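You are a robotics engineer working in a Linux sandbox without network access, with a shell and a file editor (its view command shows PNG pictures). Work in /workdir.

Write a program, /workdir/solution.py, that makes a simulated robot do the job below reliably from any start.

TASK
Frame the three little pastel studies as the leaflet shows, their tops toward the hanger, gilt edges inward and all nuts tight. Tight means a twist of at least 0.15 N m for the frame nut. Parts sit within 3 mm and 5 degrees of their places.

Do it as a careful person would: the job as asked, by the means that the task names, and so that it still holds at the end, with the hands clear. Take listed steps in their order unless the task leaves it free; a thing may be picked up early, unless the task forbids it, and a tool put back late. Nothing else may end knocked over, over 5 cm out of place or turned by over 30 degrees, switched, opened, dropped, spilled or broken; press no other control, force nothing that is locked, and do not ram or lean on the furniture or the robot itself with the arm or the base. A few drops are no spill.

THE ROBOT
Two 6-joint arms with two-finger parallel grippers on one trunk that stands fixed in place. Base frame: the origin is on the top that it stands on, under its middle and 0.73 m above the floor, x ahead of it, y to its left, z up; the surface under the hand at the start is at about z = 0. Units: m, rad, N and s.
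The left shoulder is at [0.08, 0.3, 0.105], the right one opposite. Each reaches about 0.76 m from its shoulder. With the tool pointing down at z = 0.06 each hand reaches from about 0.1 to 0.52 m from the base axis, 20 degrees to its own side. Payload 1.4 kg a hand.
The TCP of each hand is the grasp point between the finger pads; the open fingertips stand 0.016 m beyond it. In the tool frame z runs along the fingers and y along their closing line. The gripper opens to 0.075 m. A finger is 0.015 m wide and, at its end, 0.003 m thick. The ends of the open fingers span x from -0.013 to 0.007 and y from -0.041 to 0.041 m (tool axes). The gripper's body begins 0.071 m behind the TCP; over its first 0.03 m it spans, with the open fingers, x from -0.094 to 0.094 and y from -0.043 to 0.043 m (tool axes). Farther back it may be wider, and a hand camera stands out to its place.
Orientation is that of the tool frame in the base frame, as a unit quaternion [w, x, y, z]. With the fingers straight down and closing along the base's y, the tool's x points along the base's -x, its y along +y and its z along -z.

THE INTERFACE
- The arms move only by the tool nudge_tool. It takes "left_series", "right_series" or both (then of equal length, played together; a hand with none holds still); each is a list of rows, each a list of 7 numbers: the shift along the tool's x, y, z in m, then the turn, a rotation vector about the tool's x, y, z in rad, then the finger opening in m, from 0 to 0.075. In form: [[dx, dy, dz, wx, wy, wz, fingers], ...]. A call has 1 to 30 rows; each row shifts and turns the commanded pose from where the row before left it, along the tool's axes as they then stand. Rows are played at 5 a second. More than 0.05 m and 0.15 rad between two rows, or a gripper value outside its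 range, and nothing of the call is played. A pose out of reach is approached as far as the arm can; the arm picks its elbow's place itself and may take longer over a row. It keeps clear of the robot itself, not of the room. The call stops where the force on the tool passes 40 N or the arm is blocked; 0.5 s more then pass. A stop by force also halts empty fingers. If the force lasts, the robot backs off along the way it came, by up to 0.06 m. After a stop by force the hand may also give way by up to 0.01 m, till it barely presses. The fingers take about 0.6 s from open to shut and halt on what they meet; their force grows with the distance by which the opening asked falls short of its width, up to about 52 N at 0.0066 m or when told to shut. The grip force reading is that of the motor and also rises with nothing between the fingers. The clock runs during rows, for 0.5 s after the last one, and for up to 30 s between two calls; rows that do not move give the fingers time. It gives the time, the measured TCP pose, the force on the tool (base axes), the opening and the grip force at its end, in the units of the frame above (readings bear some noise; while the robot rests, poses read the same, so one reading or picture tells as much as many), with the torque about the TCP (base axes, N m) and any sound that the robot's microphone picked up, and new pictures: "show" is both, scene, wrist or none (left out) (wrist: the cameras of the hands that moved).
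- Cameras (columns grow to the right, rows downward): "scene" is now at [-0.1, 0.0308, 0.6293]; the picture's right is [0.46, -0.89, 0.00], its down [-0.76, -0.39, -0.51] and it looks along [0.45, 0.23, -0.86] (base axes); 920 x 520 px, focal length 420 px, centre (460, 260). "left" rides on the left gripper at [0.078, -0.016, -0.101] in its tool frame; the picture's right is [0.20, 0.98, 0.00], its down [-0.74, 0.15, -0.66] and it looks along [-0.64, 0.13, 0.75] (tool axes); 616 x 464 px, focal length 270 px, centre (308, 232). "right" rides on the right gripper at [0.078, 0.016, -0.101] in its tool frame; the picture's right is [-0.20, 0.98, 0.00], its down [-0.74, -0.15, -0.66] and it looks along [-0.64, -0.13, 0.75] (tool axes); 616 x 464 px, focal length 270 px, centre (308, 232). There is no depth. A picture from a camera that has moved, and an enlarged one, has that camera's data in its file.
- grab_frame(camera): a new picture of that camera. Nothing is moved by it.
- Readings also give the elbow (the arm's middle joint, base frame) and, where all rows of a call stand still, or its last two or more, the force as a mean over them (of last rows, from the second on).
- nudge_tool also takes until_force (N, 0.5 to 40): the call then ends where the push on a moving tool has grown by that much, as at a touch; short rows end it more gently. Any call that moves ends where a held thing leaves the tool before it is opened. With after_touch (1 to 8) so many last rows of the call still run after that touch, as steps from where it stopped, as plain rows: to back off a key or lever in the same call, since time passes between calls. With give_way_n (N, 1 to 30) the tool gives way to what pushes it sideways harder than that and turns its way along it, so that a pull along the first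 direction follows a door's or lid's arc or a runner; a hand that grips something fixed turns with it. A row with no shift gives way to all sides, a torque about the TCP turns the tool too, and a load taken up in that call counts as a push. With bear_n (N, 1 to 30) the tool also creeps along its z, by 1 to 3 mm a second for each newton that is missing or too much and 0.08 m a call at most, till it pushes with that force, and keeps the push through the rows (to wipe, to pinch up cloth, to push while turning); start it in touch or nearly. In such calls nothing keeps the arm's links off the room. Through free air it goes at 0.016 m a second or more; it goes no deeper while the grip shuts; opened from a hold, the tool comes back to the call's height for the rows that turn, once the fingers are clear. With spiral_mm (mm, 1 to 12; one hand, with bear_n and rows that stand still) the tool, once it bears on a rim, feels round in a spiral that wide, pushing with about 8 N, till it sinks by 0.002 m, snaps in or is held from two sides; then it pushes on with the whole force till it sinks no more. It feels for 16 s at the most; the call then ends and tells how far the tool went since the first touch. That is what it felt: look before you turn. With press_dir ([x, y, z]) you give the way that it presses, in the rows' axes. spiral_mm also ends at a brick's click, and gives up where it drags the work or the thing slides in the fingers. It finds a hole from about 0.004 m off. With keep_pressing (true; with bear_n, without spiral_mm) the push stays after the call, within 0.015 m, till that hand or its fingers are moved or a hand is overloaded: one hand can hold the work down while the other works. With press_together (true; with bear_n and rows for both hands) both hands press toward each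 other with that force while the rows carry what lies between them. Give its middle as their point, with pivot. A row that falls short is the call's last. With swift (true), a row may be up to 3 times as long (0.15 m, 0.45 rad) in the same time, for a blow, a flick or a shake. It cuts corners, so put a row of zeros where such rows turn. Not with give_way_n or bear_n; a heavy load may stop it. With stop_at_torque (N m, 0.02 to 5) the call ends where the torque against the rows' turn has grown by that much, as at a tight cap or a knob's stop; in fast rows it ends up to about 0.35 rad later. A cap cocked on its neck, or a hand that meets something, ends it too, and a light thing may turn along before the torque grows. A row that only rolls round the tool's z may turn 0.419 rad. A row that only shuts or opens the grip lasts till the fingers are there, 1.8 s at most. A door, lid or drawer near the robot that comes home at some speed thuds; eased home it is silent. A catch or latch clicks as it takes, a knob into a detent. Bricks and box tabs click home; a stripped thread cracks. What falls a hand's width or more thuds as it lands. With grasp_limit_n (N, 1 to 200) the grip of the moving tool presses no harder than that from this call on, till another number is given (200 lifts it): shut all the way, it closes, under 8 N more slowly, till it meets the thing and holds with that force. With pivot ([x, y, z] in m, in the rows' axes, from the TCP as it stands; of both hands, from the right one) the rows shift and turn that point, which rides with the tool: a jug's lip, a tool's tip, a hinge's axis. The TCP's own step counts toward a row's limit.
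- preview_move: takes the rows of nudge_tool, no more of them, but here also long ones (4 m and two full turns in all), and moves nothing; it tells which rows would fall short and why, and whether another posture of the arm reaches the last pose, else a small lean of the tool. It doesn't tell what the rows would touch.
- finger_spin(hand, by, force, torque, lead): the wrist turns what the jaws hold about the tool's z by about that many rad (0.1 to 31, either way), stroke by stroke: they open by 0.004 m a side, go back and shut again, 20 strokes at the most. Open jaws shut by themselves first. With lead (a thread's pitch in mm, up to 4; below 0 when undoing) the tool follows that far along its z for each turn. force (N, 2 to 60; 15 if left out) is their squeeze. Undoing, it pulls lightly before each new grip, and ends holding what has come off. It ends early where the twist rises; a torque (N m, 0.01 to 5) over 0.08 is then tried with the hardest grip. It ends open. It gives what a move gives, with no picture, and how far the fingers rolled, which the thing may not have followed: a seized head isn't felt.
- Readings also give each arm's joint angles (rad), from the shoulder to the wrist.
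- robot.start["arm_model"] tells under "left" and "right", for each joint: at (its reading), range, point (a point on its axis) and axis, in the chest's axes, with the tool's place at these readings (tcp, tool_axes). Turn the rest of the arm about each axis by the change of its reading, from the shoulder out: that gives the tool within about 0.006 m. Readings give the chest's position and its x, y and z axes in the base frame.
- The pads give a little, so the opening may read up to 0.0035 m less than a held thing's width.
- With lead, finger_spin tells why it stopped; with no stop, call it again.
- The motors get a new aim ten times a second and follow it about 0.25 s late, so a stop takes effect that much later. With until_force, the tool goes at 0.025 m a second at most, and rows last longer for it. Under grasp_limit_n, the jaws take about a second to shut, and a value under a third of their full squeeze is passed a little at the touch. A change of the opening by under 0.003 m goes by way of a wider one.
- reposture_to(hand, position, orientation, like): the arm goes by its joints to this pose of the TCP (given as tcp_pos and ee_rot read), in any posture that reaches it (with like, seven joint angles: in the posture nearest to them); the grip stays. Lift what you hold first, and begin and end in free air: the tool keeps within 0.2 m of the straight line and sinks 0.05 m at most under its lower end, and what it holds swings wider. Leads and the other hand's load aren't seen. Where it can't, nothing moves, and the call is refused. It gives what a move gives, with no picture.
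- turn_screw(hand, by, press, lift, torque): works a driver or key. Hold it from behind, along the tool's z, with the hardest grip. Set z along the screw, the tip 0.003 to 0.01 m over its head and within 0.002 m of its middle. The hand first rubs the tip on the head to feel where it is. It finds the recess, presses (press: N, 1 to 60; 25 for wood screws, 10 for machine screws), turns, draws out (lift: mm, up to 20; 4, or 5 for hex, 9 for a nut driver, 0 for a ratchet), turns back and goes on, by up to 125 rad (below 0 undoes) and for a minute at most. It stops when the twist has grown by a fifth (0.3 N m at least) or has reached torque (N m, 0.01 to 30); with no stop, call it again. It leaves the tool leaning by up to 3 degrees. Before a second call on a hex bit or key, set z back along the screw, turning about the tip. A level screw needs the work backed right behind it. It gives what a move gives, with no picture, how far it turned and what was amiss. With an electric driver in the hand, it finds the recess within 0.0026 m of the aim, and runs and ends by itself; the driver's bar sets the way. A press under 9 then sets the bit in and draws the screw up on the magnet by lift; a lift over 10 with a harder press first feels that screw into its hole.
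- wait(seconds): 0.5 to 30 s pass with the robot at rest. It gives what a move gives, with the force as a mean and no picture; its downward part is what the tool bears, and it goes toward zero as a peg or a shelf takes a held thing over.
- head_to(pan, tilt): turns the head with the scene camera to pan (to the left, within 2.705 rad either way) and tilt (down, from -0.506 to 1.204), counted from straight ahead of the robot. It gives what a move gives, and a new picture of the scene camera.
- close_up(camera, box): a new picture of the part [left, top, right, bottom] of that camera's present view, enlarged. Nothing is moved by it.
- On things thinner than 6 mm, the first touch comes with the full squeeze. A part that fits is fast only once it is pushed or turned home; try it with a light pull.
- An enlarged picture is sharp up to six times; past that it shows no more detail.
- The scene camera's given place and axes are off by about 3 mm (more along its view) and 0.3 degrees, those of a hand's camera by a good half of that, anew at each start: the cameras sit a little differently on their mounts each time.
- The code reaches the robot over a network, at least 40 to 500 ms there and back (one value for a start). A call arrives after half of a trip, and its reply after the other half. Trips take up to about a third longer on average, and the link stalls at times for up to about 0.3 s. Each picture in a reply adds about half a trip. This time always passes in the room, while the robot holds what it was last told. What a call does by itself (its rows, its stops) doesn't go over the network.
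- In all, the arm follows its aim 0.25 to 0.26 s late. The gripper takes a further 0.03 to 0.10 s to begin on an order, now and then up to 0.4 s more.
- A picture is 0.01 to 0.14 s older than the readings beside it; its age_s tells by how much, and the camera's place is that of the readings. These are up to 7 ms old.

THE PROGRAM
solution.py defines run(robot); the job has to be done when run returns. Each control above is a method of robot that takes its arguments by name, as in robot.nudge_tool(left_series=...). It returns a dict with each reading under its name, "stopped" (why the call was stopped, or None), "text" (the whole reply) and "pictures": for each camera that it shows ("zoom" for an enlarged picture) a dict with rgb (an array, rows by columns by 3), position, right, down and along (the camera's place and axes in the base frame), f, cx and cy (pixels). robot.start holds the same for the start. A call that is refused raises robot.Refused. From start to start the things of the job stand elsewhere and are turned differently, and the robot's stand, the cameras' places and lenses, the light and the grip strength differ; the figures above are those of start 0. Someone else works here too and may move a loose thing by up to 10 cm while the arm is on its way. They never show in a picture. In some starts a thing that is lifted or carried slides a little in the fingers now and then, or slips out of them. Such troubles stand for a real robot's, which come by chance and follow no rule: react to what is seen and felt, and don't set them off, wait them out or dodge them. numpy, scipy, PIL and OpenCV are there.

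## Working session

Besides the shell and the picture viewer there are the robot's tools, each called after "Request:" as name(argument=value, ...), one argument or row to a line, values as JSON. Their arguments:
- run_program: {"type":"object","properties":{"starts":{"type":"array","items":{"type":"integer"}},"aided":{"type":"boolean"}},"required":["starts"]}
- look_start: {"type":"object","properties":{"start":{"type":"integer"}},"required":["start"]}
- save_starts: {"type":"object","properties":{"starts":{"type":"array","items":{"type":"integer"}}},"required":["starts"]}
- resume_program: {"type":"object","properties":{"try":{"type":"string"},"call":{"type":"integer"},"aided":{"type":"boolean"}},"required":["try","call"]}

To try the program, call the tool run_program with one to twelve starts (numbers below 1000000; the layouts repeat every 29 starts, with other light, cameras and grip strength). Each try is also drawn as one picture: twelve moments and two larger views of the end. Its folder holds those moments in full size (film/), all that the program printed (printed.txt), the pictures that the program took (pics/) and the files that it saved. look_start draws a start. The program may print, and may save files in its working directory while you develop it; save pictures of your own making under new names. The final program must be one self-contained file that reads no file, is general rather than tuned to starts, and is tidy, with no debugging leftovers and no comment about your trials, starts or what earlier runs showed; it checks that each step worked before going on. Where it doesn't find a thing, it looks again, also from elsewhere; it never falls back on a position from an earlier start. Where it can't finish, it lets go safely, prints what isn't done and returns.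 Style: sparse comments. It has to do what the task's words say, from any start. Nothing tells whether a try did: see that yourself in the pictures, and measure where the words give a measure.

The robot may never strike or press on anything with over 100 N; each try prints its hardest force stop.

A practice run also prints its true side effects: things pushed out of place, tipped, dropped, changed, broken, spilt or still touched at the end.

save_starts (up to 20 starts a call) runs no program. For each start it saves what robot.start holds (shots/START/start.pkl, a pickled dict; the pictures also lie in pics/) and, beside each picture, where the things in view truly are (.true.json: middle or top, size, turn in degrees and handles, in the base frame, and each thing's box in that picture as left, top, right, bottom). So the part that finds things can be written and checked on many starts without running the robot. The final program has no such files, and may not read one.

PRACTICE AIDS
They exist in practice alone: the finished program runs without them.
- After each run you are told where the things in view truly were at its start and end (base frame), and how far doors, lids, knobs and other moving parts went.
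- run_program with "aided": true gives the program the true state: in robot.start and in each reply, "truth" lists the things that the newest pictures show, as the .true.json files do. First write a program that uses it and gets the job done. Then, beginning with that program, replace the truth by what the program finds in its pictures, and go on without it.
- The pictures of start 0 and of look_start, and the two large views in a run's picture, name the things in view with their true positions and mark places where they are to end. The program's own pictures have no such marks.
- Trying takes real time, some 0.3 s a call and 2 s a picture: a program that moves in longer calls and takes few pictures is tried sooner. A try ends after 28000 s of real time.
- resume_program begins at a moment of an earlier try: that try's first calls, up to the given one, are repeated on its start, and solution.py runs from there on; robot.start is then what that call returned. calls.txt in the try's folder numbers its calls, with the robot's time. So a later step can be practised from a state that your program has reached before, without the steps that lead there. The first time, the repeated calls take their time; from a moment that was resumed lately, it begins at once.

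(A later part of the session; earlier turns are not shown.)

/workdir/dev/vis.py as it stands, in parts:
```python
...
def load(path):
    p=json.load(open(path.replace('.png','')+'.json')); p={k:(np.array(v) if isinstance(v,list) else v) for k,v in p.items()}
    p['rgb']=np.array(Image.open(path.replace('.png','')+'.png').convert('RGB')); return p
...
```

Request:
run_program(
  starts=[116,117,118,120,122,124,125,127,128,129,131,132],
  aided=false,
)

```text
start 116: the program ran to its end; ended at 2374 s after 1600 calls; force stops 0; side effects: none; picture: runs/056_start116/film.png
truly, at the start (base frame, m): frame back middle [0.501, 0.146, 0.039], turned -179.0 degrees; little hill study middle [0.386, 0.298, 0.017], turned -179.0 degrees; little birch study middle [0.542, 0.3, 0.017], turned -179.0 degrees; little pear study middle [0.464, 0.299, 0.017], turned -179.0 degrees; long spacer middle [0.729, 0.319, 0.018], turned -179.0 degrees; short spacer middle [0.21, 0.074, 0.018], turned -89.0 degrees; long moulding middle [0.322, 0.14, 0.016], turned -89.0 degrees; short moulding middle [0.208, 0.244, 0.016], turned -89.0 degrees; long spacer middle [0.73, 0.271, 0.018], turned -179.0 degrees; short spacer middle [0.155, 0.073, 0.018], turned -89.0 degrees; long moulding middle [0.266, 0.14, 0.016], turned -89.0 degrees; short moulding middle [0.153, 0.243, 0.016], turned -89.0 degrees; glazing sheet middle [0.753, 0.046, 0.036], turned -89.0 degrees; frame nut middle [0.746, 0.221, 0.016], turned -179.0 degrees; frame nut middle [0.686, 0.22, 0.016], turned -179.0 degrees; frame nut middle [0.319, 0.315, 0.016], turned -179.0 degrees
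truly, at the end (base frame, m): frame back middle [0.35, 0.184, 0.039], turned -124.0 degrees; little hill study middle [0.382, 0.251, 0.026], turned -124.0 degrees; little birch study middle [0.34, 0.19, 0.026], turned -124.0 degrees; little pear study middle [0.299, 0.129, 0.026], turned -124.0 degrees; long spacer middle [0.284, 0.228, 0.03], turned -123.0 degrees; short spacer middle [0.41, 0.295, 0.03], turned -34.0 degrees; long moulding middle [0.397, 0.153, 0.049], turned 56.0 degrees; short moulding middle [0.271, 0.086, 0.049], turned -34.0 degrees; long spacer middle [0.397, 0.153, 0.03], turned -124.0 degrees; short spacer middle [0.271, 0.086, 0.03], turned 146.0 degrees; long moulding middle [0.284, 0.228, 0.049], turned -124.0 degrees; short moulding middle [0.41, 0.294, 0.049], turned 146.0 degrees; glazing sheet middle [0.34, 0.191, 0.04], turned -124.0 degrees; frame nut middle [0.327, 0.049, 0.063], turned -144.0 degrees; frame nut middle [0.466, 0.257, 0.063], turned -72.0 degrees; frame nut middle [0.214, 0.124, 0.063], turned -128.0 degrees
Setback: the short spacer is not where it was
Setback: the nut is not where it was
Setback: the nut does not go on
Setback: the nut is not over its stud
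Setback: missed the nut
The studies are framed and all four nuts are tight.

start 117: the program ran to its end; ended at 1931 s after 1286 calls; force stops 0; side effects: none; picture: runs/056_start117/film.png
truly, at the start (base frame, m): frame back middle [0.503, 0.149, 0.039], turned -180.0 degrees; little hill study middle [0.389, 0.302, 0.017], turned -180.0 degrees; little birch study middle [0.545, 0.303, 0.017], turned -180.0 degrees; little pear study middle [0.467, 0.302, 0.017], turned -180.0 degrees; long spacer middle [0.732, 0.321, 0.018], turned -180.0 degrees; short spacer middle [0.212, 0.078, 0.018], turned -90.0 degrees; long moulding middle [0.324, 0.144, 0.016], turned -90.0 degrees; short moulding middle [0.211, 0.248, 0.016], turned -90.0 degrees; long spacer middle [0.733, 0.273, 0.018], turned -180.0 degrees; short spacer middle [0.157, 0.078, 0.018], turned -90.0 degrees; long moulding middle [0.267, 0.144, 0.016], turned -90.0 degrees; short moulding middle [0.156, 0.248, 0.016], turned -90.0 degrees; glazing sheet middle [0.754, 0.048, 0.036], turned -90.0 degrees; frame nut middle [0.748, 0.223, 0.016], turned -180.0 degrees; frame nut middle [0.688, 0.222, 0.016], turned -180.0 degrees; frame nut middle [0.322, 0.319, 0.016], turned -180.0 degrees
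truly, at the end (base frame, m): frame back middle [0.321, 0.172, 0.039], turned -151.0 degrees; little hill study middle [0.38, 0.217, 0.026], turned -151.0 degrees; little birch study middle [0.315, 0.182, 0.026], turned -151.0 degrees; little pear study middle [0.25, 0.147, 0.026], turned -151.0 degrees; long spacer middle [0.283, 0.242, 0.03], turned -151.0 degrees; short spacer middle [0.426, 0.242, 0.03], turned -61.0 degrees; long moulding middle [0.283, 0.241, 0.049], turned -151.0 degrees; short moulding middle [0.206, 0.122, 0.049], turned -61.0 degrees; long spacer middle [0.348, 0.122, 0.03], turned -151.0 degrees; short spacer middle [0.206, 0.122, 0.03], turned -61.0 degrees; long moulding middle [0.349, 0.123, 0.049], turned 29.0 degrees; short moulding middle [0.425, 0.243, 0.049], turned 119.0 degrees; glazing sheet middle [0.316, 0.183, 0.04], turned -151.0 degrees; frame nut middle [0.392, 0.302, 0.063], turned -47.0 degrees; frame nut middle [0.458, 0.183, 0.063], turned 120.0 degrees; frame nut middle [0.239, 0.062, 0.063], turned 37.0 degrees
Setback: the long spacer is not where it was
Setback: no free way
The studies are framed and all four nuts are tight.

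start 118: the program ran to its end; ended at 2590 s after 1489 calls; force stops 0; side effects: none; picture: runs/056_start118/film.png
truly, at the start (base frame, m): frame back middle [0.515, 0.138, 0.039], turned -177.0 degrees; little hill study middle [0.395, 0.286, 0.017], turned -177.0 degrees; little birch study middle [0.551, 0.293, 0.017], turned -177.0 degrees; little pear study middle [0.473, 0.289, 0.017], turned -177.0 degrees; long spacer middle [0.737, 0.317, 0.018], turned -177.0 degrees; short spacer middle [0.226, 0.056, 0.018], turned -87.0 degrees; long moulding middle [0.335, 0.126, 0.016], turned -87.0 degrees; short moulding middle [0.218, 0.226, 0.016], turned -87.0 degrees; long spacer middle [0.739, 0.269, 0.018], turned -177.0 degrees; short spacer middle [0.171, 0.053, 0.018], turned -87.0 degrees; long moulding middle [0.279, 0.123, 0.016], turned -87.0 degrees; short moulding middle [0.163, 0.223, 0.016], turned -87.0 degrees; glazing sheet middle [0.769, 0.045, 0.036], turned -87.0 degrees; frame nut middle [0.756, 0.22, 0.016], turned -177.0 degrees; frame nut middle [0.696, 0.217, 0.016], turned -177.0 degrees; frame nut middle [0.327, 0.301, 0.016], turned -177.0 degrees
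truly, at the end (base frame, m): frame back middle [0.297, 0.155, 0.039], turned 177.0 degrees; little hill study middle [0.372, 0.162, 0.026], turned 177.0 degrees; little birch study middle [0.298, 0.166, 0.026], turned 176.0 degrees; little pear study middle [0.224, 0.171, 0.026], turned 177.0 degrees; long spacer middle [0.302, 0.235, 0.03], turned 177.0 degrees; short spacer middle [0.423, 0.159, 0.03], turned -93.0 degrees; long moulding middle [0.294, 0.099, 0.049], turned -3.0 degrees; short moulding middle [0.173, 0.175, 0.049], turned -94.0 degrees; long spacer middle [0.294, 0.099, 0.03], turned 176.0 degrees; short spacer middle [0.173, 0.175, 0.03], turned 87.0 degrees; long moulding middle [0.302, 0.234, 0.049], turned 177.0 degrees; short moulding middle [0.423, 0.16, 0.049], turned 86.0 degrees; glazing sheet middle [0.299, 0.168, 0.04], turned 177.0 degrees; frame nut middle [0.427, 0.227, 0.063], turned -70.0 degrees; frame nut middle [0.419, 0.091, 0.063], turned -110.0 degrees; frame nut middle [0.169, 0.107, 0.063], turned -110.0 degrees
Setback: the nut does not go on
The studies are framed and all four nuts are tight.

start 120: the program ran to its end; ended at 687 s after 418 calls; force stops 0; side effects: none; picture: runs/056_start120/film.png
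truly, at the start (base frame, m): frame back middle [0.512, 0.147, 0.039], turned -179.0 degrees; little hill study middle [0.396, 0.298, 0.017], turned -179.0 degrees; little birch study middle [0.552, 0.301, 0.017], turned -179.0 degrees; little pear study middle [0.474, 0.3, 0.017], turned -179.0 degrees; long spacer middle [0.739, 0.321, 0.018], turned -179.0 degrees; short spacer middle [0.221, 0.073, 0.018], turned -89.0 degrees; long moulding middle [0.332, 0.14, 0.016], turned -89.0 degrees; short moulding middle [0.218, 0.243, 0.016], turned -89.0 degrees; long spacer middle [0.74, 0.273, 0.018], turned -179.0 degrees; short spacer middle [0.166, 0.072, 0.018], turned -89.0 degrees; long moulding middle [0.276, 0.139, 0.016], turned -89.0 degrees; short moulding middle [0.163, 0.242, 0.016], turned -89.0 degrees; glazing sheet middle [0.764, 0.048, 0.036], turned -89.0 degrees; frame nut middle [0.755, 0.223, 0.016], turned -179.0 degrees; frame nut middle [0.695, 0.222, 0.016], turned -179.0 degrees; frame nut middle [0.329, 0.315, 0.016], turned -179.0 degrees
truly, at the end (base frame, m): frame back middle [0.493, 0.111, 0.047], turned 151.0 degrees; little hill study middle [0.562, 0.085, 0.032], turned 151.0 degrees; little birch study middle [0.498, 0.121, 0.033], turned 151.0 degrees; little pear study middle [0.433, 0.156, 0.033], turned 151.0 degrees; long spacer middle [0.531, 0.18, 0.032], turned 151.0 degrees; short spacer middle [0.221, 0.073, 0.018], turned -89.0 degrees; long moulding middle [0.33, 0.14, 0.016], turned -89.0 degrees; short moulding middle [0.218, 0.243, 0.016], turned -89.0 degrees; long spacer middle [0.465, 0.061, 0.052], turned 151.0 degrees; short spacer middle [0.166, 0.072, 0.018], turned -89.0 degrees; long moulding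 middle [0.276, 0.139, 0.016], turned -89.0 degrees; short moulding middle [0.163, 0.242, 0.016], turned -89.0 degrees; glazing sheet middle [0.764, 0.048, 0.036], turned -89.0 degrees; frame nut middle [0.755, 0.223, 0.016], turned -179.0 degrees; frame nut middle [0.695, 0.222, 0.016], turned -179.0 degrees; frame nut middle [0.329, 0.315, 0.016], turned -179.0 degrees
Setback: lost sight of the long spacer
Setback: the frame is not found
Setback: the frame is not found
Setback: the frame is not found
Setback: the frame is not found
Setback: the frame is not found
Setback: the frame is not found
Giving up: the frame is not found
Not done: long spacer, short spacer, short spacer, glazing, long moulding, long moulding, short moulding, short moulding, nut, nut, nut, nut

start 122: the program ran to its end; ended at 3804 s after 2197 calls; force stops 0; side effects: none; picture: runs/056_start122/film.png
truly, at the start (base frame, m): frame back middle [0.519, 0.138, 0.039], turned 178.0 degrees; little hill study middle [0.412, 0.295, 0.017], turned 178.0 degrees; little birch study middle [0.568, 0.289, 0.017], turned 178.0 degrees; little pear study middle [0.49, 0.292, 0.017], turned 178.0 degrees; long spacer middle [0.755, 0.298, 0.018], turned 178.0 degrees; short spacer middle [0.224, 0.08, 0.018], turned -92.0 degrees; long moulding middle [0.339, 0.141, 0.016], turned -92.0 degrees; short moulding middle [0.231, 0.25, 0.016], turned -92.0 degrees; long spacer middle [0.753, 0.25, 0.018], turned 178.0 degrees; short spacer middle [0.169, 0.082, 0.018], turned -92.0 degrees; long moulding middle [0.283, 0.143, 0.016], turned -92.0 degrees; short moulding middle [0.176, 0.252, 0.016], turned -92.0 degrees; glazing sheet middle [0.765, 0.025, 0.036], turned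 -92.0 degrees; frame nut middle [0.766, 0.2, 0.016], turned 178.0 degrees; frame nut middle [0.706, 0.202, 0.016], turned 178.0 degrees; frame nut middle [0.345, 0.316, 0.016], turned 178.0 degrees
truly, at the end (base frame, m): frame back middle [0.312, 0.149, 0.039], turned -155.0 degrees; little hill study middle [0.374, 0.189, 0.026], turned -155.0 degrees; little birch study middle [0.307, 0.16, 0.026], turned -155.0 degrees; little pear study middle [0.239, 0.128, 0.026], turned -155.0 degrees; long spacer middle [0.279, 0.222, 0.03], turned -155.0 degrees; short spacer middle [0.422, 0.211, 0.03], turned -65.0 degrees; long moulding middle [0.336, 0.098, 0.049], turned 25.0 degrees; short moulding middle [0.193, 0.108, 0.049], turned -66.0 degrees; long spacer middle [0.336, 0.097, 0.03], turned -156.0 degrees; short spacer middle [0.193, 0.107, 0.03], turned -66.0 degrees; long moulding middle [0.279, 0.221, 0.049], turned -155.0 degrees; short moulding middle [0.421, 0.212, 0.049], turned 115.0 degrees; glazing sheet middle [0.307, 0.16, 0.04], turned -155.0 degrees; frame nut middle [0.45, 0.149, 0.063], turned 123.0 degrees; frame nut middle [0.393, 0.273, 0.063], turned -94.0 degrees; frame nut middle [0.222, 0.045, 0.063], turned 127.0 degrees
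Setback: the hill is not where it was
Setback: the long moulding does not go on
Setback: the long moulding does not go on
Setback: the long moulding does not go on
Setback: the arm stopped: stopped in row 1 (left hand): the held thing left the tool; the commanded pose is now the measured one
The studies are framed and all four nuts are tight.

start 124: the program ran to its end; ended at 2688 s after 1460 calls; force stops 0; side effects: none; picture: runs/056_start124/film.png
truly, at the start (base frame, m): frame back middle [0.517, 0.142, 0.039], turned -180.0 degrees; little hill study middle [0.403, 0.295, 0.017], turned -180.0 degrees; little birch study middle [0.559, 0.296, 0.017], turned -180.0 degrees; little pear study middle [0.481, 0.296, 0.017], turned -180.0 degrees; long spacer middle [0.746, 0.313, 0.018], turned -180.0 degrees; short spacer middle [0.225, 0.072, 0.018], turned -90.0 degrees; long moulding middle [0.337, 0.138, 0.016], turned -90.0 degrees; short moulding middle [0.224, 0.242, 0.016], turned -90.0 degrees; long spacer middle [0.746, 0.265, 0.018], turned -180.0 degrees; short spacer middle [0.17, 0.072, 0.018], turned -90.0 degrees; long moulding middle [0.281, 0.137, 0.016], turned -90.0 degrees; short moulding middle [0.169, 0.242, 0.016], turned -90.0 degrees; glazing sheet middle [0.767, 0.04, 0.036], turned -90.0 degrees; frame nut middle [0.762, 0.215, 0.016], turned -180.0 degrees; frame nut middle [0.702, 0.215, 0.016], turned -180.0 degrees; frame nut middle [0.336, 0.313, 0.016], turned -180.0 degrees
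truly, at the end (base frame, m): frame back middle [0.332, 0.184, 0.039], turned -135.0 degrees; little hill study middle [0.376, 0.244, 0.026], turned -135.0 degrees; little birch study middle [0.323, 0.193, 0.026], turned -135.0 degrees; little pear study middle [0.271, 0.14, 0.026], turned -135.0 degrees; long spacer middle [0.276, 0.241, 0.03], turned -135.0 degrees; short spacer middle [0.413, 0.281, 0.03], turned -45.0 degrees; long moulding middle [0.372, 0.144, 0.049], turned 45.0 degrees; short moulding middle [0.235, 0.104, 0.049], turned -45.0 degrees; long spacer middle [0.372, 0.144, 0.03], turned -135.0 degrees; short spacer middle [0.235, 0.105, 0.03], turned -45.0 degrees; long moulding middle [0.275, 0.24, 0.049], turned -135.0 degrees; short moulding middle [0.412, 0.281, 0.049], turned 135.0 degrees; glazing sheet middle [0.323, 0.193, 0.04], turned -135.0 degrees; frame nut middle [0.46, 0.233, 0.063], turned 131.0 degrees; frame nut middle [0.364, 0.329, 0.063], turned 177.0 degrees; frame nut middle [0.283, 0.056, 0.063], turned -115.0 degrees
The studies are framed and all four nuts are tight.

start 125: the program ran to its end; ended at 2192 s after 1386 calls; force stops 0; side effects: none; picture: runs/056_start125/film.png
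truly, at the start (base frame, m): frame back middle [0.508, 0.146, 0.039], turned 179.0 degrees; little hill study middle [0.397, 0.301, 0.017], turned 179.0 degrees; little birch study middle [0.553, 0.299, 0.017], turned 179.0 degrees; little pear study middle [0.475, 0.3, 0.017], turned 179.0 degrees; long spacer middle [0.74, 0.313, 0.018], turned 179.0 degrees; short spacer middle [0.215, 0.081, 0.018], turned -91.0 degrees; long moulding middle [0.328, 0.145, 0.016], turned -91.0 degrees; short moulding middle [0.217, 0.251, 0.016], turned -91.0 degrees; long spacer middle [0.739, 0.265, 0.018], turned 179.0 degrees; short spacer middle [0.16, 0.082, 0.018], turned -91.0 degrees; long moulding middle [0.272, 0.146, 0.016], turned -91.0 degrees; short moulding middle [0.162, 0.252, 0.016], turned -91.0 degrees; glazing sheet middle [0.757, 0.04, 0.036], turned -91.0 degrees; frame nut middle [0.754, 0.215, 0.016], turned 179.0 degrees; frame nut middle [0.694, 0.216, 0.016], turned 179.0 degrees; frame nut middle [0.33, 0.32, 0.016], turned 179.0 degrees
truly, at the end (base frame, m): frame back middle [0.318, 0.17, 0.039], turned -152.0 degrees; little hill study middle [0.378, 0.214, 0.026], turned -152.0 degrees; little birch study middle [0.312, 0.181, 0.026], turned -152.0 degrees; little pear study middle [0.246, 0.146, 0.026], turned -152.0 degrees; long spacer middle [0.281, 0.241, 0.03], turned -152.0 degrees; short spacer middle [0.423, 0.239, 0.03], turned -62.0 degrees; long moulding middle [0.344, 0.121, 0.049], turned 28.0 degrees; short moulding middle [0.202, 0.123, 0.049], turned -62.0 degrees; long spacer middle [0.344, 0.12, 0.03], turned -152.0 degrees; short spacer middle [0.201, 0.123, 0.03], turned -62.0 degrees; long moulding middle [0.281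, 0.241, 0.049], turned -152.0 degrees; short moulding middle [0.423, 0.238, 0.049], turned 118.0 degrees; glazing sheet middle [0.312, 0.181, 0.04], turned -152.0 degrees; frame nut middle [0.455, 0.178, 0.063], turned -94.0 degrees; frame nut middle [0.392, 0.299, 0.063], turned -58.0 degrees; frame nut middle [0.233, 0.062, 0.063], turned -80.0 degrees
The studies are framed and all four nuts are tight.

start 127: the program ran to its end; ended at 2425 s after 1844 calls; force stops 0; side effects: none; picture: runs/056_start127/film.png
truly, at the start (base frame, m): frame back middle [0.521, 0.134, 0.039], turned -179.0 degrees; little hill study middle [0.407, 0.286, 0.017], turned -179.0 degrees; little birch study middle [0.563, 0.288, 0.017], turned -179.0 degrees; little pear study middle [0.485, 0.287, 0.017], turned -179.0 degrees; long spacer middle [0.75, 0.306, 0.018], turned -179.0 degrees; short spacer middle [0.23, 0.062, 0.018], turned -89.0 degrees; long moulding middle [0.341, 0.128, 0.016], turned -89.0 degrees; short moulding middle [0.228, 0.232, 0.016], turned -89.0 degrees; long spacer middle [0.75, 0.258, 0.018], turned -179.0 degrees; short spacer middle [0.175, 0.062, 0.018], turned -89.0 degrees; long moulding middle [0.285, 0.128, 0.016], turned -89.0 degrees; short moulding middle [0.173, 0.232, 0.016], turned -89.0 degrees; glazing sheet middle [0.772, 0.033, 0.036], turned -89.0 degrees; frame nut middle [0.766, 0.208, 0.016], turned -179.0 degrees; frame nut middle [0.706, 0.207, 0.016], turned -179.0 degrees; frame nut middle [0.34, 0.303, 0.016], turned -179.0 degrees
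truly, at the end (base frame, m): frame back middle [0.334, 0.182, 0.039], turned -129.0 degrees; little hill study middle [0.373, 0.247, 0.026], turned -129.0 degrees; little birch study middle [0.326, 0.189, 0.026], turned -129.0 degrees; little pear study middle [0.28, 0.131, 0.026], turned -129.0 degrees; long spacer middle [0.273, 0.231, 0.03], turned -129.0 degrees; short spacer middle [0.404, 0.286, 0.03], turned -39.0 degrees; long moulding middle [0.272, 0.232, 0.049], turned -129.0 degrees; short moulding middle [0.248, 0.092, 0.049], turned -39.0 degrees; long spacer middle [0.379, 0.146, 0.03], turned -129.0 degrees; short spacer middle [0.248, 0.091, 0.03], turned 142.0 degrees; long moulding middle [0.379, 0.146, 0.049], turned 51.0 degrees; short moulding middle [0.404, 0.286, 0.049], turned 141.0 degrees; glazing sheet middle [0.326, 0.189, 0.04], turned -129.0 degrees; frame nut middle [0.457, 0.244, 0.063], turned -12.0 degrees; frame nut middle [0.351, 0.329, 0.063], turned 86.0 degrees; frame nut middle [0.3, 0.049, 0.063], turned 116.0 degrees
Setback: the short moulding does not go on
The studies are framed and all four nuts are tight.

start 128: the program ran to its end; ended at 1924 s after 1251 calls; force stops 0; side effects: none; picture: runs/056_start128/film.png
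truly, at the start (base frame, m): frame back middle [0.504, 0.142, 0.039], turned 178.0 degrees; little hill study middle [0.395, 0.299, 0.017], turned 178.0 degrees; little birch study middle [0.551, 0.294, 0.017], turned 178.0 degrees; little pear study middle [0.473, 0.297, 0.017], turned 178.0 degrees; long spacer middle [0.739, 0.305, 0.018], turned 178.0 degrees; short spacer middle [0.21, 0.083, 0.018], turned -92.0 degrees; long moulding middle [0.324, 0.144, 0.016], turned -92.0 degrees; short moulding middle [0.215, 0.253, 0.016], turned -92.0 degrees; long spacer middle [0.737, 0.257, 0.018], turned 178.0 degrees; short spacer middle [0.155, 0.084, 0.018], turned -92.0 degrees; long moulding middle [0.268, 0.146, 0.016], turned -92.0 degrees; short moulding middle [0.16, 0.254, 0.016], turned -92.0 degrees; glazing sheet middle [0.75, 0.031, 0.036], turned -92.0 degrees; frame nut middle [0.751, 0.206, 0.016], turned 178.0 degrees; frame nut middle [0.691, 0.208, 0.016], turned 178.0 degrees; frame nut middle [0.329, 0.319, 0.016], turned 178.0 degrees
truly, at the end (base frame, m): frame back middle [0.335, 0.183, 0.039], turned -134.0 degrees; little hill study middle [0.378, 0.243, 0.026], turned -134.0 degrees; little birch study middle [0.327, 0.19, 0.026], turned -134.0 degrees; little pear study middle [0.275, 0.138, 0.026], turned -134.0 degrees; long spacer middle [0.375, 0.144, 0.03], turned -134.0 degrees; short spacer middle [0.415, 0.28, 0.03], turned -44.0 degrees; long moulding middle [0.376, 0.144, 0.049], turned 46.0 degrees; short moulding middle [0.24, 0.102, 0.049], turned -44.0 degrees; long spacer middle [0.278, 0.238, 0.03], turned -134.0 degrees; short spacer middle [0.239, 0.101, 0.03], turned -44.0 degrees; long moulding middle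 [0.278, 0.239, 0.049], turned -134.0 degrees; short moulding middle [0.414, 0.281, 0.049], turned 136.0 degrees; glazing sheet middle [0.327, 0.192, 0.04], turned -134.0 degrees; frame nut middle [0.463, 0.233, 0.063], turned 144.0 degrees; frame nut middle [0.365, 0.328, 0.063], turned 116.0 degrees; frame nut middle [0.191, 0.149, 0.063], turned 52.0 degrees
The studies are framed and all four nuts are tight.

start 129: the program ran to its end; ended at 2108 s after 1352 calls; force stops 0; side effects: none; picture: runs/056_start129/film.png
truly, at the start (base frame, m): frame back middle [0.518, 0.146, 0.039], turned -179.0 degrees; little hill study middle [0.402, 0.297, 0.017], turned -179.0 degrees; little birch study middle [0.558, 0.3, 0.017], turned -179.0 degrees; little pear study middle [0.48, 0.299, 0.017], turned -179.0 degrees; long spacer middle [0.744, 0.32, 0.018], turned -179.0 degrees; short spacer middle [0.227, 0.072, 0.018], turned -89.0 degrees; long moulding middle [0.338, 0.139, 0.016], turned -89.0 degrees; short moulding middle [0.224, 0.242, 0.016], turned -89.0 degrees; long spacer middle [0.745, 0.272, 0.018], turned -179.0 degrees; short spacer middle [0.172, 0.071, 0.018], turned -89.0 degrees; long moulding middle [0.282, 0.138, 0.016], turned -89.0 degrees; short moulding middle [0.169, 0.241, 0.016], turned -89.0 degrees; glazing sheet middle [0.769, 0.047, 0.036], turned -89.0 degrees; frame nut middle [0.761, 0.222, 0.016], turned -179.0 degrees; frame nut middle [0.701, 0.221, 0.016], turned -179.0 degrees; frame nut middle [0.335, 0.314, 0.016], turned -179.0 degrees
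truly, at the end (base frame, m): frame back middle [0.338, 0.189, 0.039], turned -132.0 degrees; little hill study middle [0.379, 0.251, 0.026], turned -132.0 degrees; little birch study middle [0.329, 0.197, 0.026], turned -132.0 degrees; little pear study middle [0.279, 0.142, 0.026], turned -132.0 degrees; long spacer middle [0.278, 0.243, 0.03], turned -132.0 degrees; short spacer middle [0.245, 0.104, 0.03], turned 138.0 degrees; long moulding middle [0.38, 0.152, 0.049], turned 48.0 degrees; short moulding middle [0.245, 0.104, 0.049], turned -42.0 degrees; long spacer middle [0.379, 0.151, 0.03], turned -132.0 degrees; short spacer middle [0.413, 0.291, 0.03], turned -42.0 degrees; long moulding middle [0.279, 0.242, 0.049], turned -132.0 degrees; short moulding middle [0.412, 0.29, 0.049], turned 138.0 degrees; glazing sheet middle [0.328, 0.197, 0.04], turned -132.0 degrees; frame nut middle [0.464, 0.244, 0.063], turned -54.0 degrees; frame nut middle [0.362, 0.335, 0.063], turned -24.0 degrees; frame nut middle [0.195, 0.149, 0.063], turned 84.0 degrees
The studies are framed and all four nuts are tight.

start 131: the program ran to its end; ended at 1937 s after 1243 calls; force stops 0; side effects: none; picture: runs/056_start131/film.png
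truly, at the start (base frame, m): frame back middle [0.505, 0.135, 0.039], turned 178.0 degrees; little hill study middle [0.398, 0.292, 0.017], turned 178.0 degrees; little birch study middle [0.553, 0.287, 0.017], turned 178.0 degrees; little pear study middle [0.476, 0.289, 0.017], turned 178.0 degrees; long spacer middle [0.741, 0.296, 0.018], turned 178.0 degrees; short spacer middle [0.211, 0.076, 0.018], turned -92.0 degrees; long moulding middle [0.325, 0.137, 0.016], turned -92.0 degrees; short moulding middle [0.217, 0.246, 0.016], turned -92.0 degrees; long spacer middle [0.739, 0.248, 0.018], turned 178.0 degrees; short spacer middle [0.156, 0.078, 0.018], turned -92.0 degrees; long moulding middle [0.269, 0.139, 0.016], turned -92.0 degrees; short moulding middle [0.162, 0.248, 0.016], turned -92.0 degrees; glazing sheet middle [0.752, 0.023, 0.036], turned -92.0 degrees; frame nut middle [0.753, 0.198, 0.016], turned 178.0 degrees; frame nut middle [0.693, 0.2, 0.016], turned 178.0 degrees; frame nut middle [0.331, 0.312, 0.016], turned 178.0 degrees
truly, at the end (base frame, m): frame back middle [0.342, 0.179, 0.039], turned -127.0 degrees; little hill study middle [0.377, 0.245, 0.026], turned -127.0 degrees; little birch study middle [0.332, 0.186, 0.026], turned -127.0 degrees; little pear study middle [0.289, 0.127, 0.026], turned -127.0 degrees; long spacer middle [0.279, 0.227, 0.03], turned -127.0 degrees; short spacer middle [0.408, 0.286, 0.03], turned -37.0 degrees; long moulding middle [0.278, 0.226, 0.049], turned -127.0 degrees; short moulding middle [0.258, 0.085, 0.049], turned -37.0 degrees; long spacer middle [0.387, 0.145, 0.03], turned -127.0 degrees; short spacer middle [0.258, 0.085, 0.03], turned -37.0 degrees; long moulding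 middle [0.387, 0.145, 0.049], turned 53.0 degrees; short moulding middle [0.407, 0.286, 0.049], turned 143.0 degrees; glazing sheet middle [0.333, 0.186, 0.04], turned -127.0 degrees; frame nut middle [0.462, 0.245, 0.063], turned 147.0 degrees; frame nut middle [0.313, 0.045, 0.063], turned 93.0 degrees; frame nut middle [0.204, 0.126, 0.063], turned -124.0 degrees
The studies are framed and all four nuts are tight.

start 132: the program ran to its end; ended at 2075 s after 1489 calls; force stops 0; side effects: none; picture: runs/056_start132/film.png
truly, at the start (base frame, m): frame back middle [0.523, 0.14, 0.039], turned 180.0 degrees; little hill study middle [0.41, 0.294, 0.017], turned 180.0 degrees; little birch study middle [0.566, 0.293, 0.017], turned 180.0 degrees; little pear study middle [0.488, 0.294, 0.017], turned 180.0 degrees; long spacer middle [0.753, 0.309, 0.018], turned 180.0 degrees; short spacer middle [0.231, 0.072, 0.018], turned -90.0 degrees; long moulding middle [0.343, 0.137, 0.016], turned -90.0 degrees; short moulding middle [0.231, 0.242, 0.016], turned -90.0 degrees; long spacer middle [0.753, 0.261, 0.018], turned 180.0 degrees; short spacer middle [0.176, 0.072, 0.018], turned -90.0 degrees; long moulding middle [0.287, 0.137, 0.016], turned -90.0 degrees; short moulding middle [0.176, 0.242, 0.016], turned -90.0 degrees; glazing sheet middle [0.772, 0.036, 0.036], turned -90.0 degrees; frame nut middle [0.768, 0.211, 0.016], turned 180.0 degrees; frame nut middle [0.708, 0.211, 0.016], turned 180.0 degrees; frame nut middle [0.343, 0.312, 0.016], turned 180.0 degrees
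truly, at the end (base frame, m): frame back middle [0.352, 0.187, 0.039], turned -128.0 degrees; little hill study middle [0.389, 0.252, 0.026], turned -128.0 degrees; little birch study middle [0.343, 0.193, 0.026], turned -128.0 degrees; little pear study middle [0.298, 0.136, 0.026], turned -128.0 degrees; long spacer middle [0.289, 0.235, 0.03], turned -128.0 degrees; short spacer middle [0.42, 0.293, 0.03], turned -38.0 degrees; long moulding middle [0.397, 0.152, 0.049], turned 52.0 degrees; short moulding middle [0.266, 0.095, 0.049], turned -37.0 degrees; long spacer middle [0.396, 0.152, 0.03], turned -128.0 degrees; short spacer middle [0.266, 0.095, 0.03], turned -38.0 degrees; long moulding middle [0.289, 0.235, 0.049], turned -128.0 degrees; short moulding middle [0.42, 0.293, 0.049], turned 142.0 degrees; glazing sheet middle [0.343, 0.194, 0.04], turned -128.0 degrees; frame nut middle [0.473, 0.251, 0.063], turned -58.0 degrees; frame nut middle [0.365, 0.334, 0.063], turned 179.0 degrees; frame nut middle [0.212, 0.137, 0.063], turned -17.0 degrees
Setback: the birch is not where it was
Setback: the fingers do not get down round the nut
The studies are framed and all four nuts are tight.
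```

View /workdir/runs/056_start120/film.png

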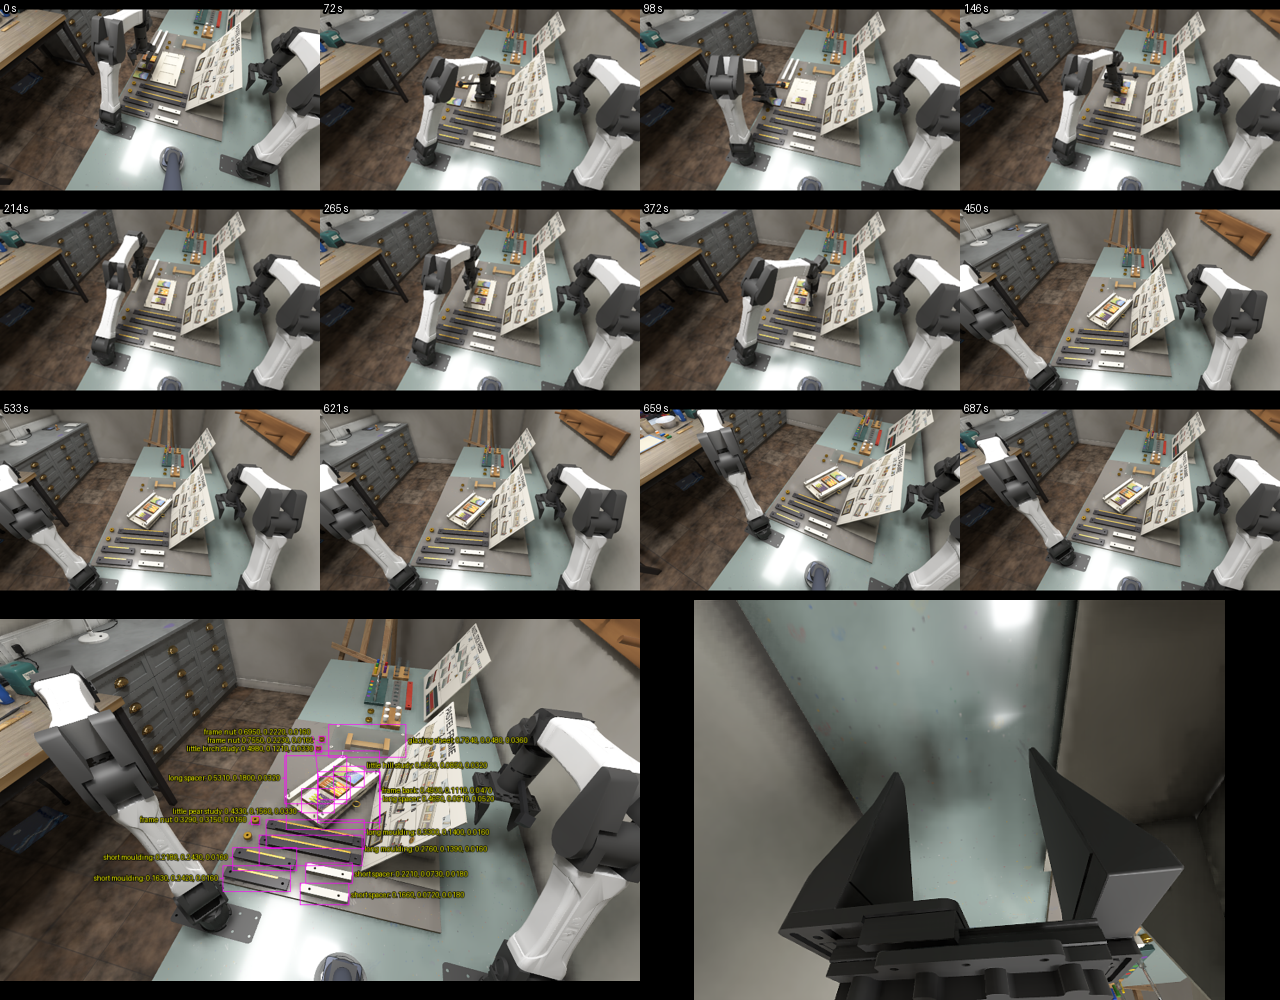

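```bash
cd /workdir; cp solution.py dev/solution_056.py; cp -r src src_056; ls runs/056_start120 runs/056_start120/film; ls runs/056_start120/pics | grep png | tr '\n' ' '; head -5 runs/056_start120/calls.txt | cut -c1-200
```

```text
runs/056_start120:
calls.txt
film
film.png
pics
printed.txt
solution.py

runs/056_start120/film:
00_0s.png
01_72s.png
02_98s.png
03_146s.png
04_214s.png
05_265s.png
06_372s.png
07_450s.png
08_533s.png
09_621s.png
10_659s.png
11_687s.png
000_left.png 000_right.png 000_scene.png 002_scene.png 003_zoom.png 004_zoom.png 005_zoom.png 008_left.png 010_left.png 013_left.png 015_left.png 016_zoom.png 019_left.png 020_zoom.png 026_left.png 027_zoom.png 031_left.png 032_zoom.png 036_left.png 037_zoom.png 044_left.png 046_zoom.png 047_zoom.png 051_left.png 052_zoom.png 058_left.png 059_zoom.png 064_left.png 065_zoom.png 072_left.png 073_zoom.png 079_left.png 080_zoom.png 091_left.png 092_zoom.png 093_zoom.png 095_left.png 096_zoom.png 102_left.png 103_zoom.png 107_left.png 108_zoom.png 113_left.png 114_zoom.png 127_left.png 128_zoom.png 129_zoom.png 131_left.png 133_zoom.png 138_left.png 139_zoom.png 142_left.png 143_zoom.png 145_left.png 146_zoom.png 150_left.png 151_zoom.png 152_zoom.png 155_left.png 156_zoom.png 163_left.png 164_zoom.png 169_left.png 170_zoom.png 175_left.png 176_zoom.png 184_left.png 185_zoom.png 193_left.png 194_zoom.png 201_left.png 202_zoom.png 207_left.png 208_zoom.png 212_left.png 213_zoom.png 218_left.png 219_zoom.png 223_left.png 224_zoom.png 227_left.png 228_zoom.png 231_left.png 237_left.png 238_zoom.png 239_zoom.png 243_left.png 244_zoom.png 250_left.png 251_zoom.png 254_left.png 255_zoom.png 260_left.png 261_zoom.png 262_zoom.png 264_left.png 265_zoom.png 271_left.png 272_zoom.png 277_left.png 278_zoom.png 284_left.png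 285_zoom.png 288_left.png 289_zoom.png 292_left.png 293_zoom.png 298_left.png 299_zoom.png 303_left.png 304_zoom.png 308_left.png 309_zoom.png 314_left.png 315_zoom.png 318_left.png 319_zoom.png 321_left.png 330_left.png 331_zoom.png 335_zoom.png 336_zoom.png 337_zoom.png 338_scene.png 339_zoom.png 340_zoom.png 341_zoom.png 342_scene.png 343_zoom.png 344_zoom.png 345_zoom.png 346_scene.png 347_zoom.png 348_zoom.png 349_zoom.png 352_zoom.png 353_zoom.png 354_zoom.png 355_zoom.png 356_zoom.png 357_zoom.png 358_scene.png 359_zoom.png 360_zoom.png 361_zoom.png 362_scene.png 363_zoom.png 364_zoom.png 365_zoom.png 366_scene.png 367_zoom.png 368_zoom.png 369_zoom.png 372_zoom.png 373_zoom.png 374_zoom.png 375_zoom.png 376_zoom.png 377_zoom.png 378_scene.png 379_zoom.png 380_zoom.png 381_zoom.png 382_scene.png 383_zoom.png 384_zoom.png 385_zoom.png 386_scene.png 387_zoom.png 388_zoom.png 389_zoom.png 392_zoom.png 393_zoom.png 394_zoom.png 395_zoom.png 396_zoom.png 397_zoom.png 398_scene.png 399_zoom.png 400_zoom.png 401_zoom.png 402_scene.png 403_zoom.png 404_zoom.png 405_zoom.png 406_scene.png 407_zoom.png 408_zoom.png 409_zoom.png 412_zoom.png 413_zoom.png 414_zoom.png 415_zoom.png 416_zoom.png 417_zoom.png 418_scene.png 419_zoom.png 420_zoom.png 421_zoom.png 422_scene.png 423_zoom.png 424_zoom.png 425_zoom.png 426_scene.png 427_zoom.png 428_zoom.png 429_zoom.png 432_zoom.png 433_zoom.png 434_zoom.png 435_zoom.png 436_zoom.png 437_zoom.png 438_scene.png 439_zoom.png 440_zoom.png 441_zoom.png 442_scene.png 443_zoom.png 444_zoom.png 445_zoom.png 446_scene.png 447_zoom.png 448_zoom.png 449_zoom.png 1 3.2 s nudge_tool
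2 4.5 s head_to
3 4.7 s close_up
4 4.9 s close_up
5 5.1 s close_up
```

```bash
cd /workdir; sed -n 262,318p runs/056_start120/calls.txt | tr '\n' ';'; cat dev/mont.py; python3 dev/mont.py 056_start120 3 620 304 309 315 319 331 336 314 321 330
```

```text
262 370.7 s grab_frame;263 370.9 s close_up;264 372.5 s nudge_tool;265 373.3 s nudge_tool;266 377.2 s nudge_tool;267 377.3 s grab_frame;268 377.5 s close_up;269 379.0 s nudge_tool;270 379.8 s nudge_tool;271 384.1 s nudge_tool;272 384.2 s grab_frame;273 384.4 s close_up;274 386.1 s nudge_tool;275 386.9 s nudge_tool;276 390.7 s nudge_tool;277 390.8 s grab_frame;278 391.0 s close_up;279 392.4 s nudge_tool;280 393.2 s nudge_tool;281 398.6 s nudge_tool;282 398.7 s grab_frame;283 398.9 s close_up;284 401.7 s nudge_tool;285 402.9 s nudge_tool;286 403.0 s grab_frame;287 403.2 s close_up;288 407.7 s nudge_tool;289 407.8 s grab_frame;290 408.9 s nudge_tool;291 409.7 s nudge_tool;292 410.5 s nudge_tool;293 411.4 s nudge_tool;294 418.2 s nudge_tool;295 422.0 s nudge_tool;296 423.7 s nudge_tool;297 423.8 s grab_frame;298 424.0 s close_up;299 425.9 s nudge_tool;300 427.2 s nudge_tool;301 433.2 s nudge_tool;302 433.4 s close_up;303 433.6 s close_up;304 433.8 s close_up;305 441.4 s head_to;306 441.6 s close_up;307 441.8 s close_up;308 442.0 s close_up;309 450.2 s head_to;310 450.4 s close_up;311 450.6 s close_up;312 450.8 s close_up;313 458.4 s head_to;314 458.6 s close_up;315 458.8 s close_up;316 459.0 s close_up;317 466.2 s nudge_tool;318 467.9 s nudge_tool;import sys,glob
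from PIL import Image, ImageDraw
def mont(files,out,cols=2,w=616):
    ims=[Image.open(f).convert('RGB') for f in files]
    ims=[i.resize((w,int(i.height*w/i.width)),Image.LANCZOS) if i.width!=w else i for i in ims]
    h=max(i.height for i in ims); rows=(len(ims)+cols-1)//cols
    M=Image.new('RGB',(w*cols,h*rows))
    for k,(i,f) in enumerate(zip(ims,files)):
        ImageDraw.Draw(i).text((3,3),f.split('/')[-1],fill=(255,0,255)); M.paste(i,(k%cols*w,k//cols*h))
    M.save(out)
if __name__=='__main__':
    run=glob.glob('/workdir/runs/%s_*'%sys.argv[1])[0] if '_' not in sys.argv[1] else '/workdir/runs/'+sys.argv[1]
    cols=int(sys.argv[2]); w=int(sys.argv[3])
    fs=[]
    for n in sys.argv[4:]:
        fs+=sorted(glob.glob(run+'/pics/%s*.png'%n)) or sorted(glob.glob(run+'/%s*'%n))
    mont(fs,'/tmp/m.png',cols,w)
```

View /tmp/m.png

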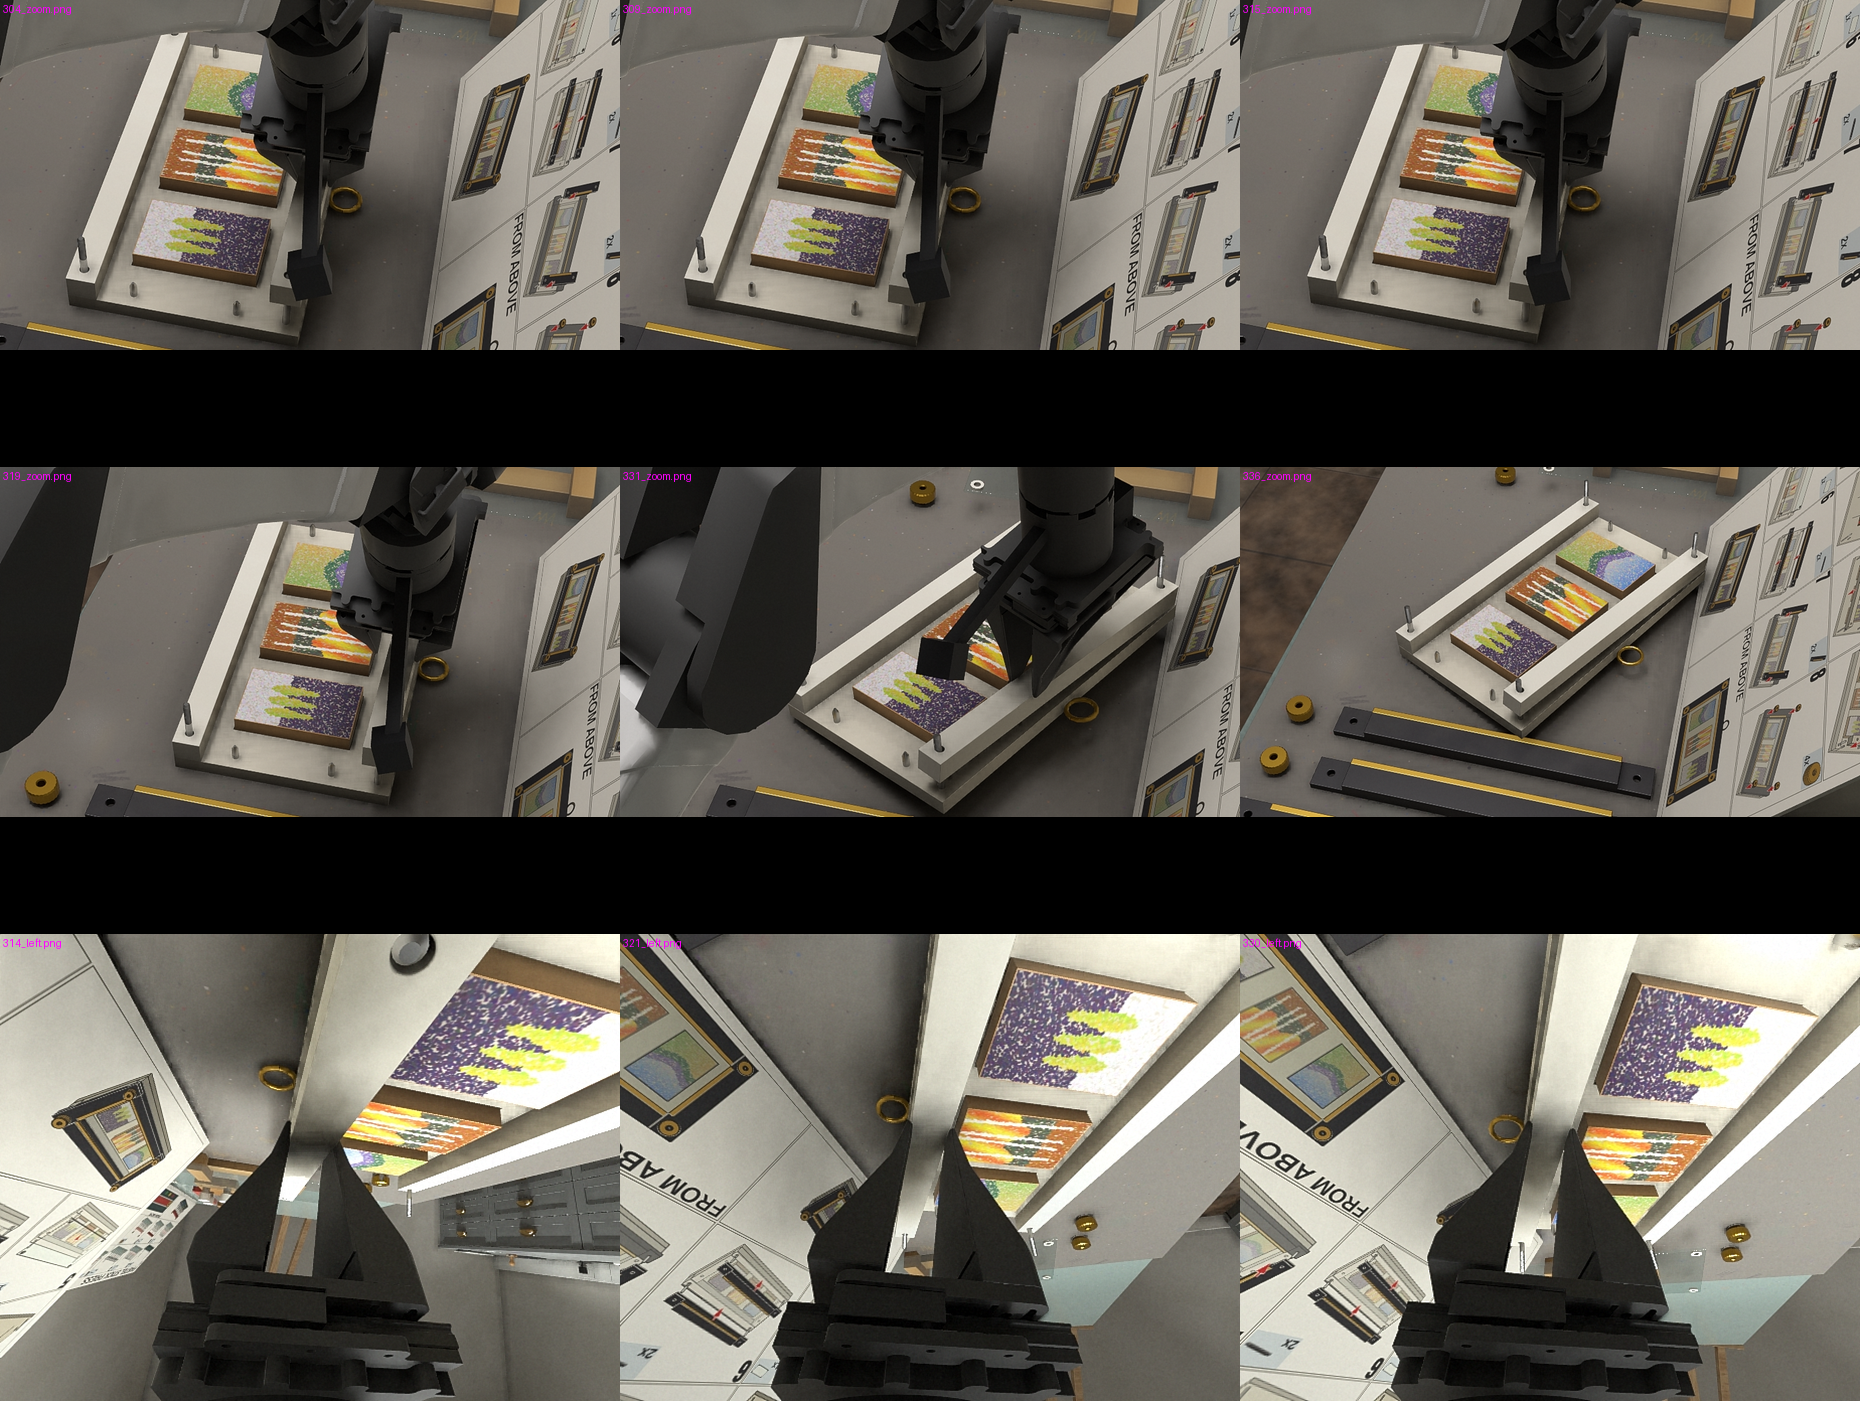

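```bash
cd /workdir; python3 dev/mont.py 056_start120 3 620 314 318 321 315 319 331; for n in 314_left 318_left 321_left 330_left; do python3 -c "
import json;d=json.load(open('runs/056_start120/pics/$n.json'));print('$n',{k:d[k] for k in d if k in ('position','along','right')})"; done
```

```text
314_left {'position': [0.3589, 0.0655, 0.1147], 'right': [-0.1728, 0.9712, -0.1639], 'along': [0.9675, 0.1363, -0.213]}
318_left {'position': [0.346, 0.0672, 0.1242], 'right': [-0.1616, 0.9786, -0.128], 'along': [0.9666, 0.1309, -0.2203]}
321_left {'position': [0.3413, 0.1136, 0.1764], 'right': [0.2968, 0.9547, -0.019], 'along': [0.7776, -0.2532, -0.5755]}
330_left {'position': [0.3436, 0.1098, 0.1773], 'right': [0.3439, 0.9365, -0.07], 'along': [0.7409, -0.3164, -0.5925]}
```

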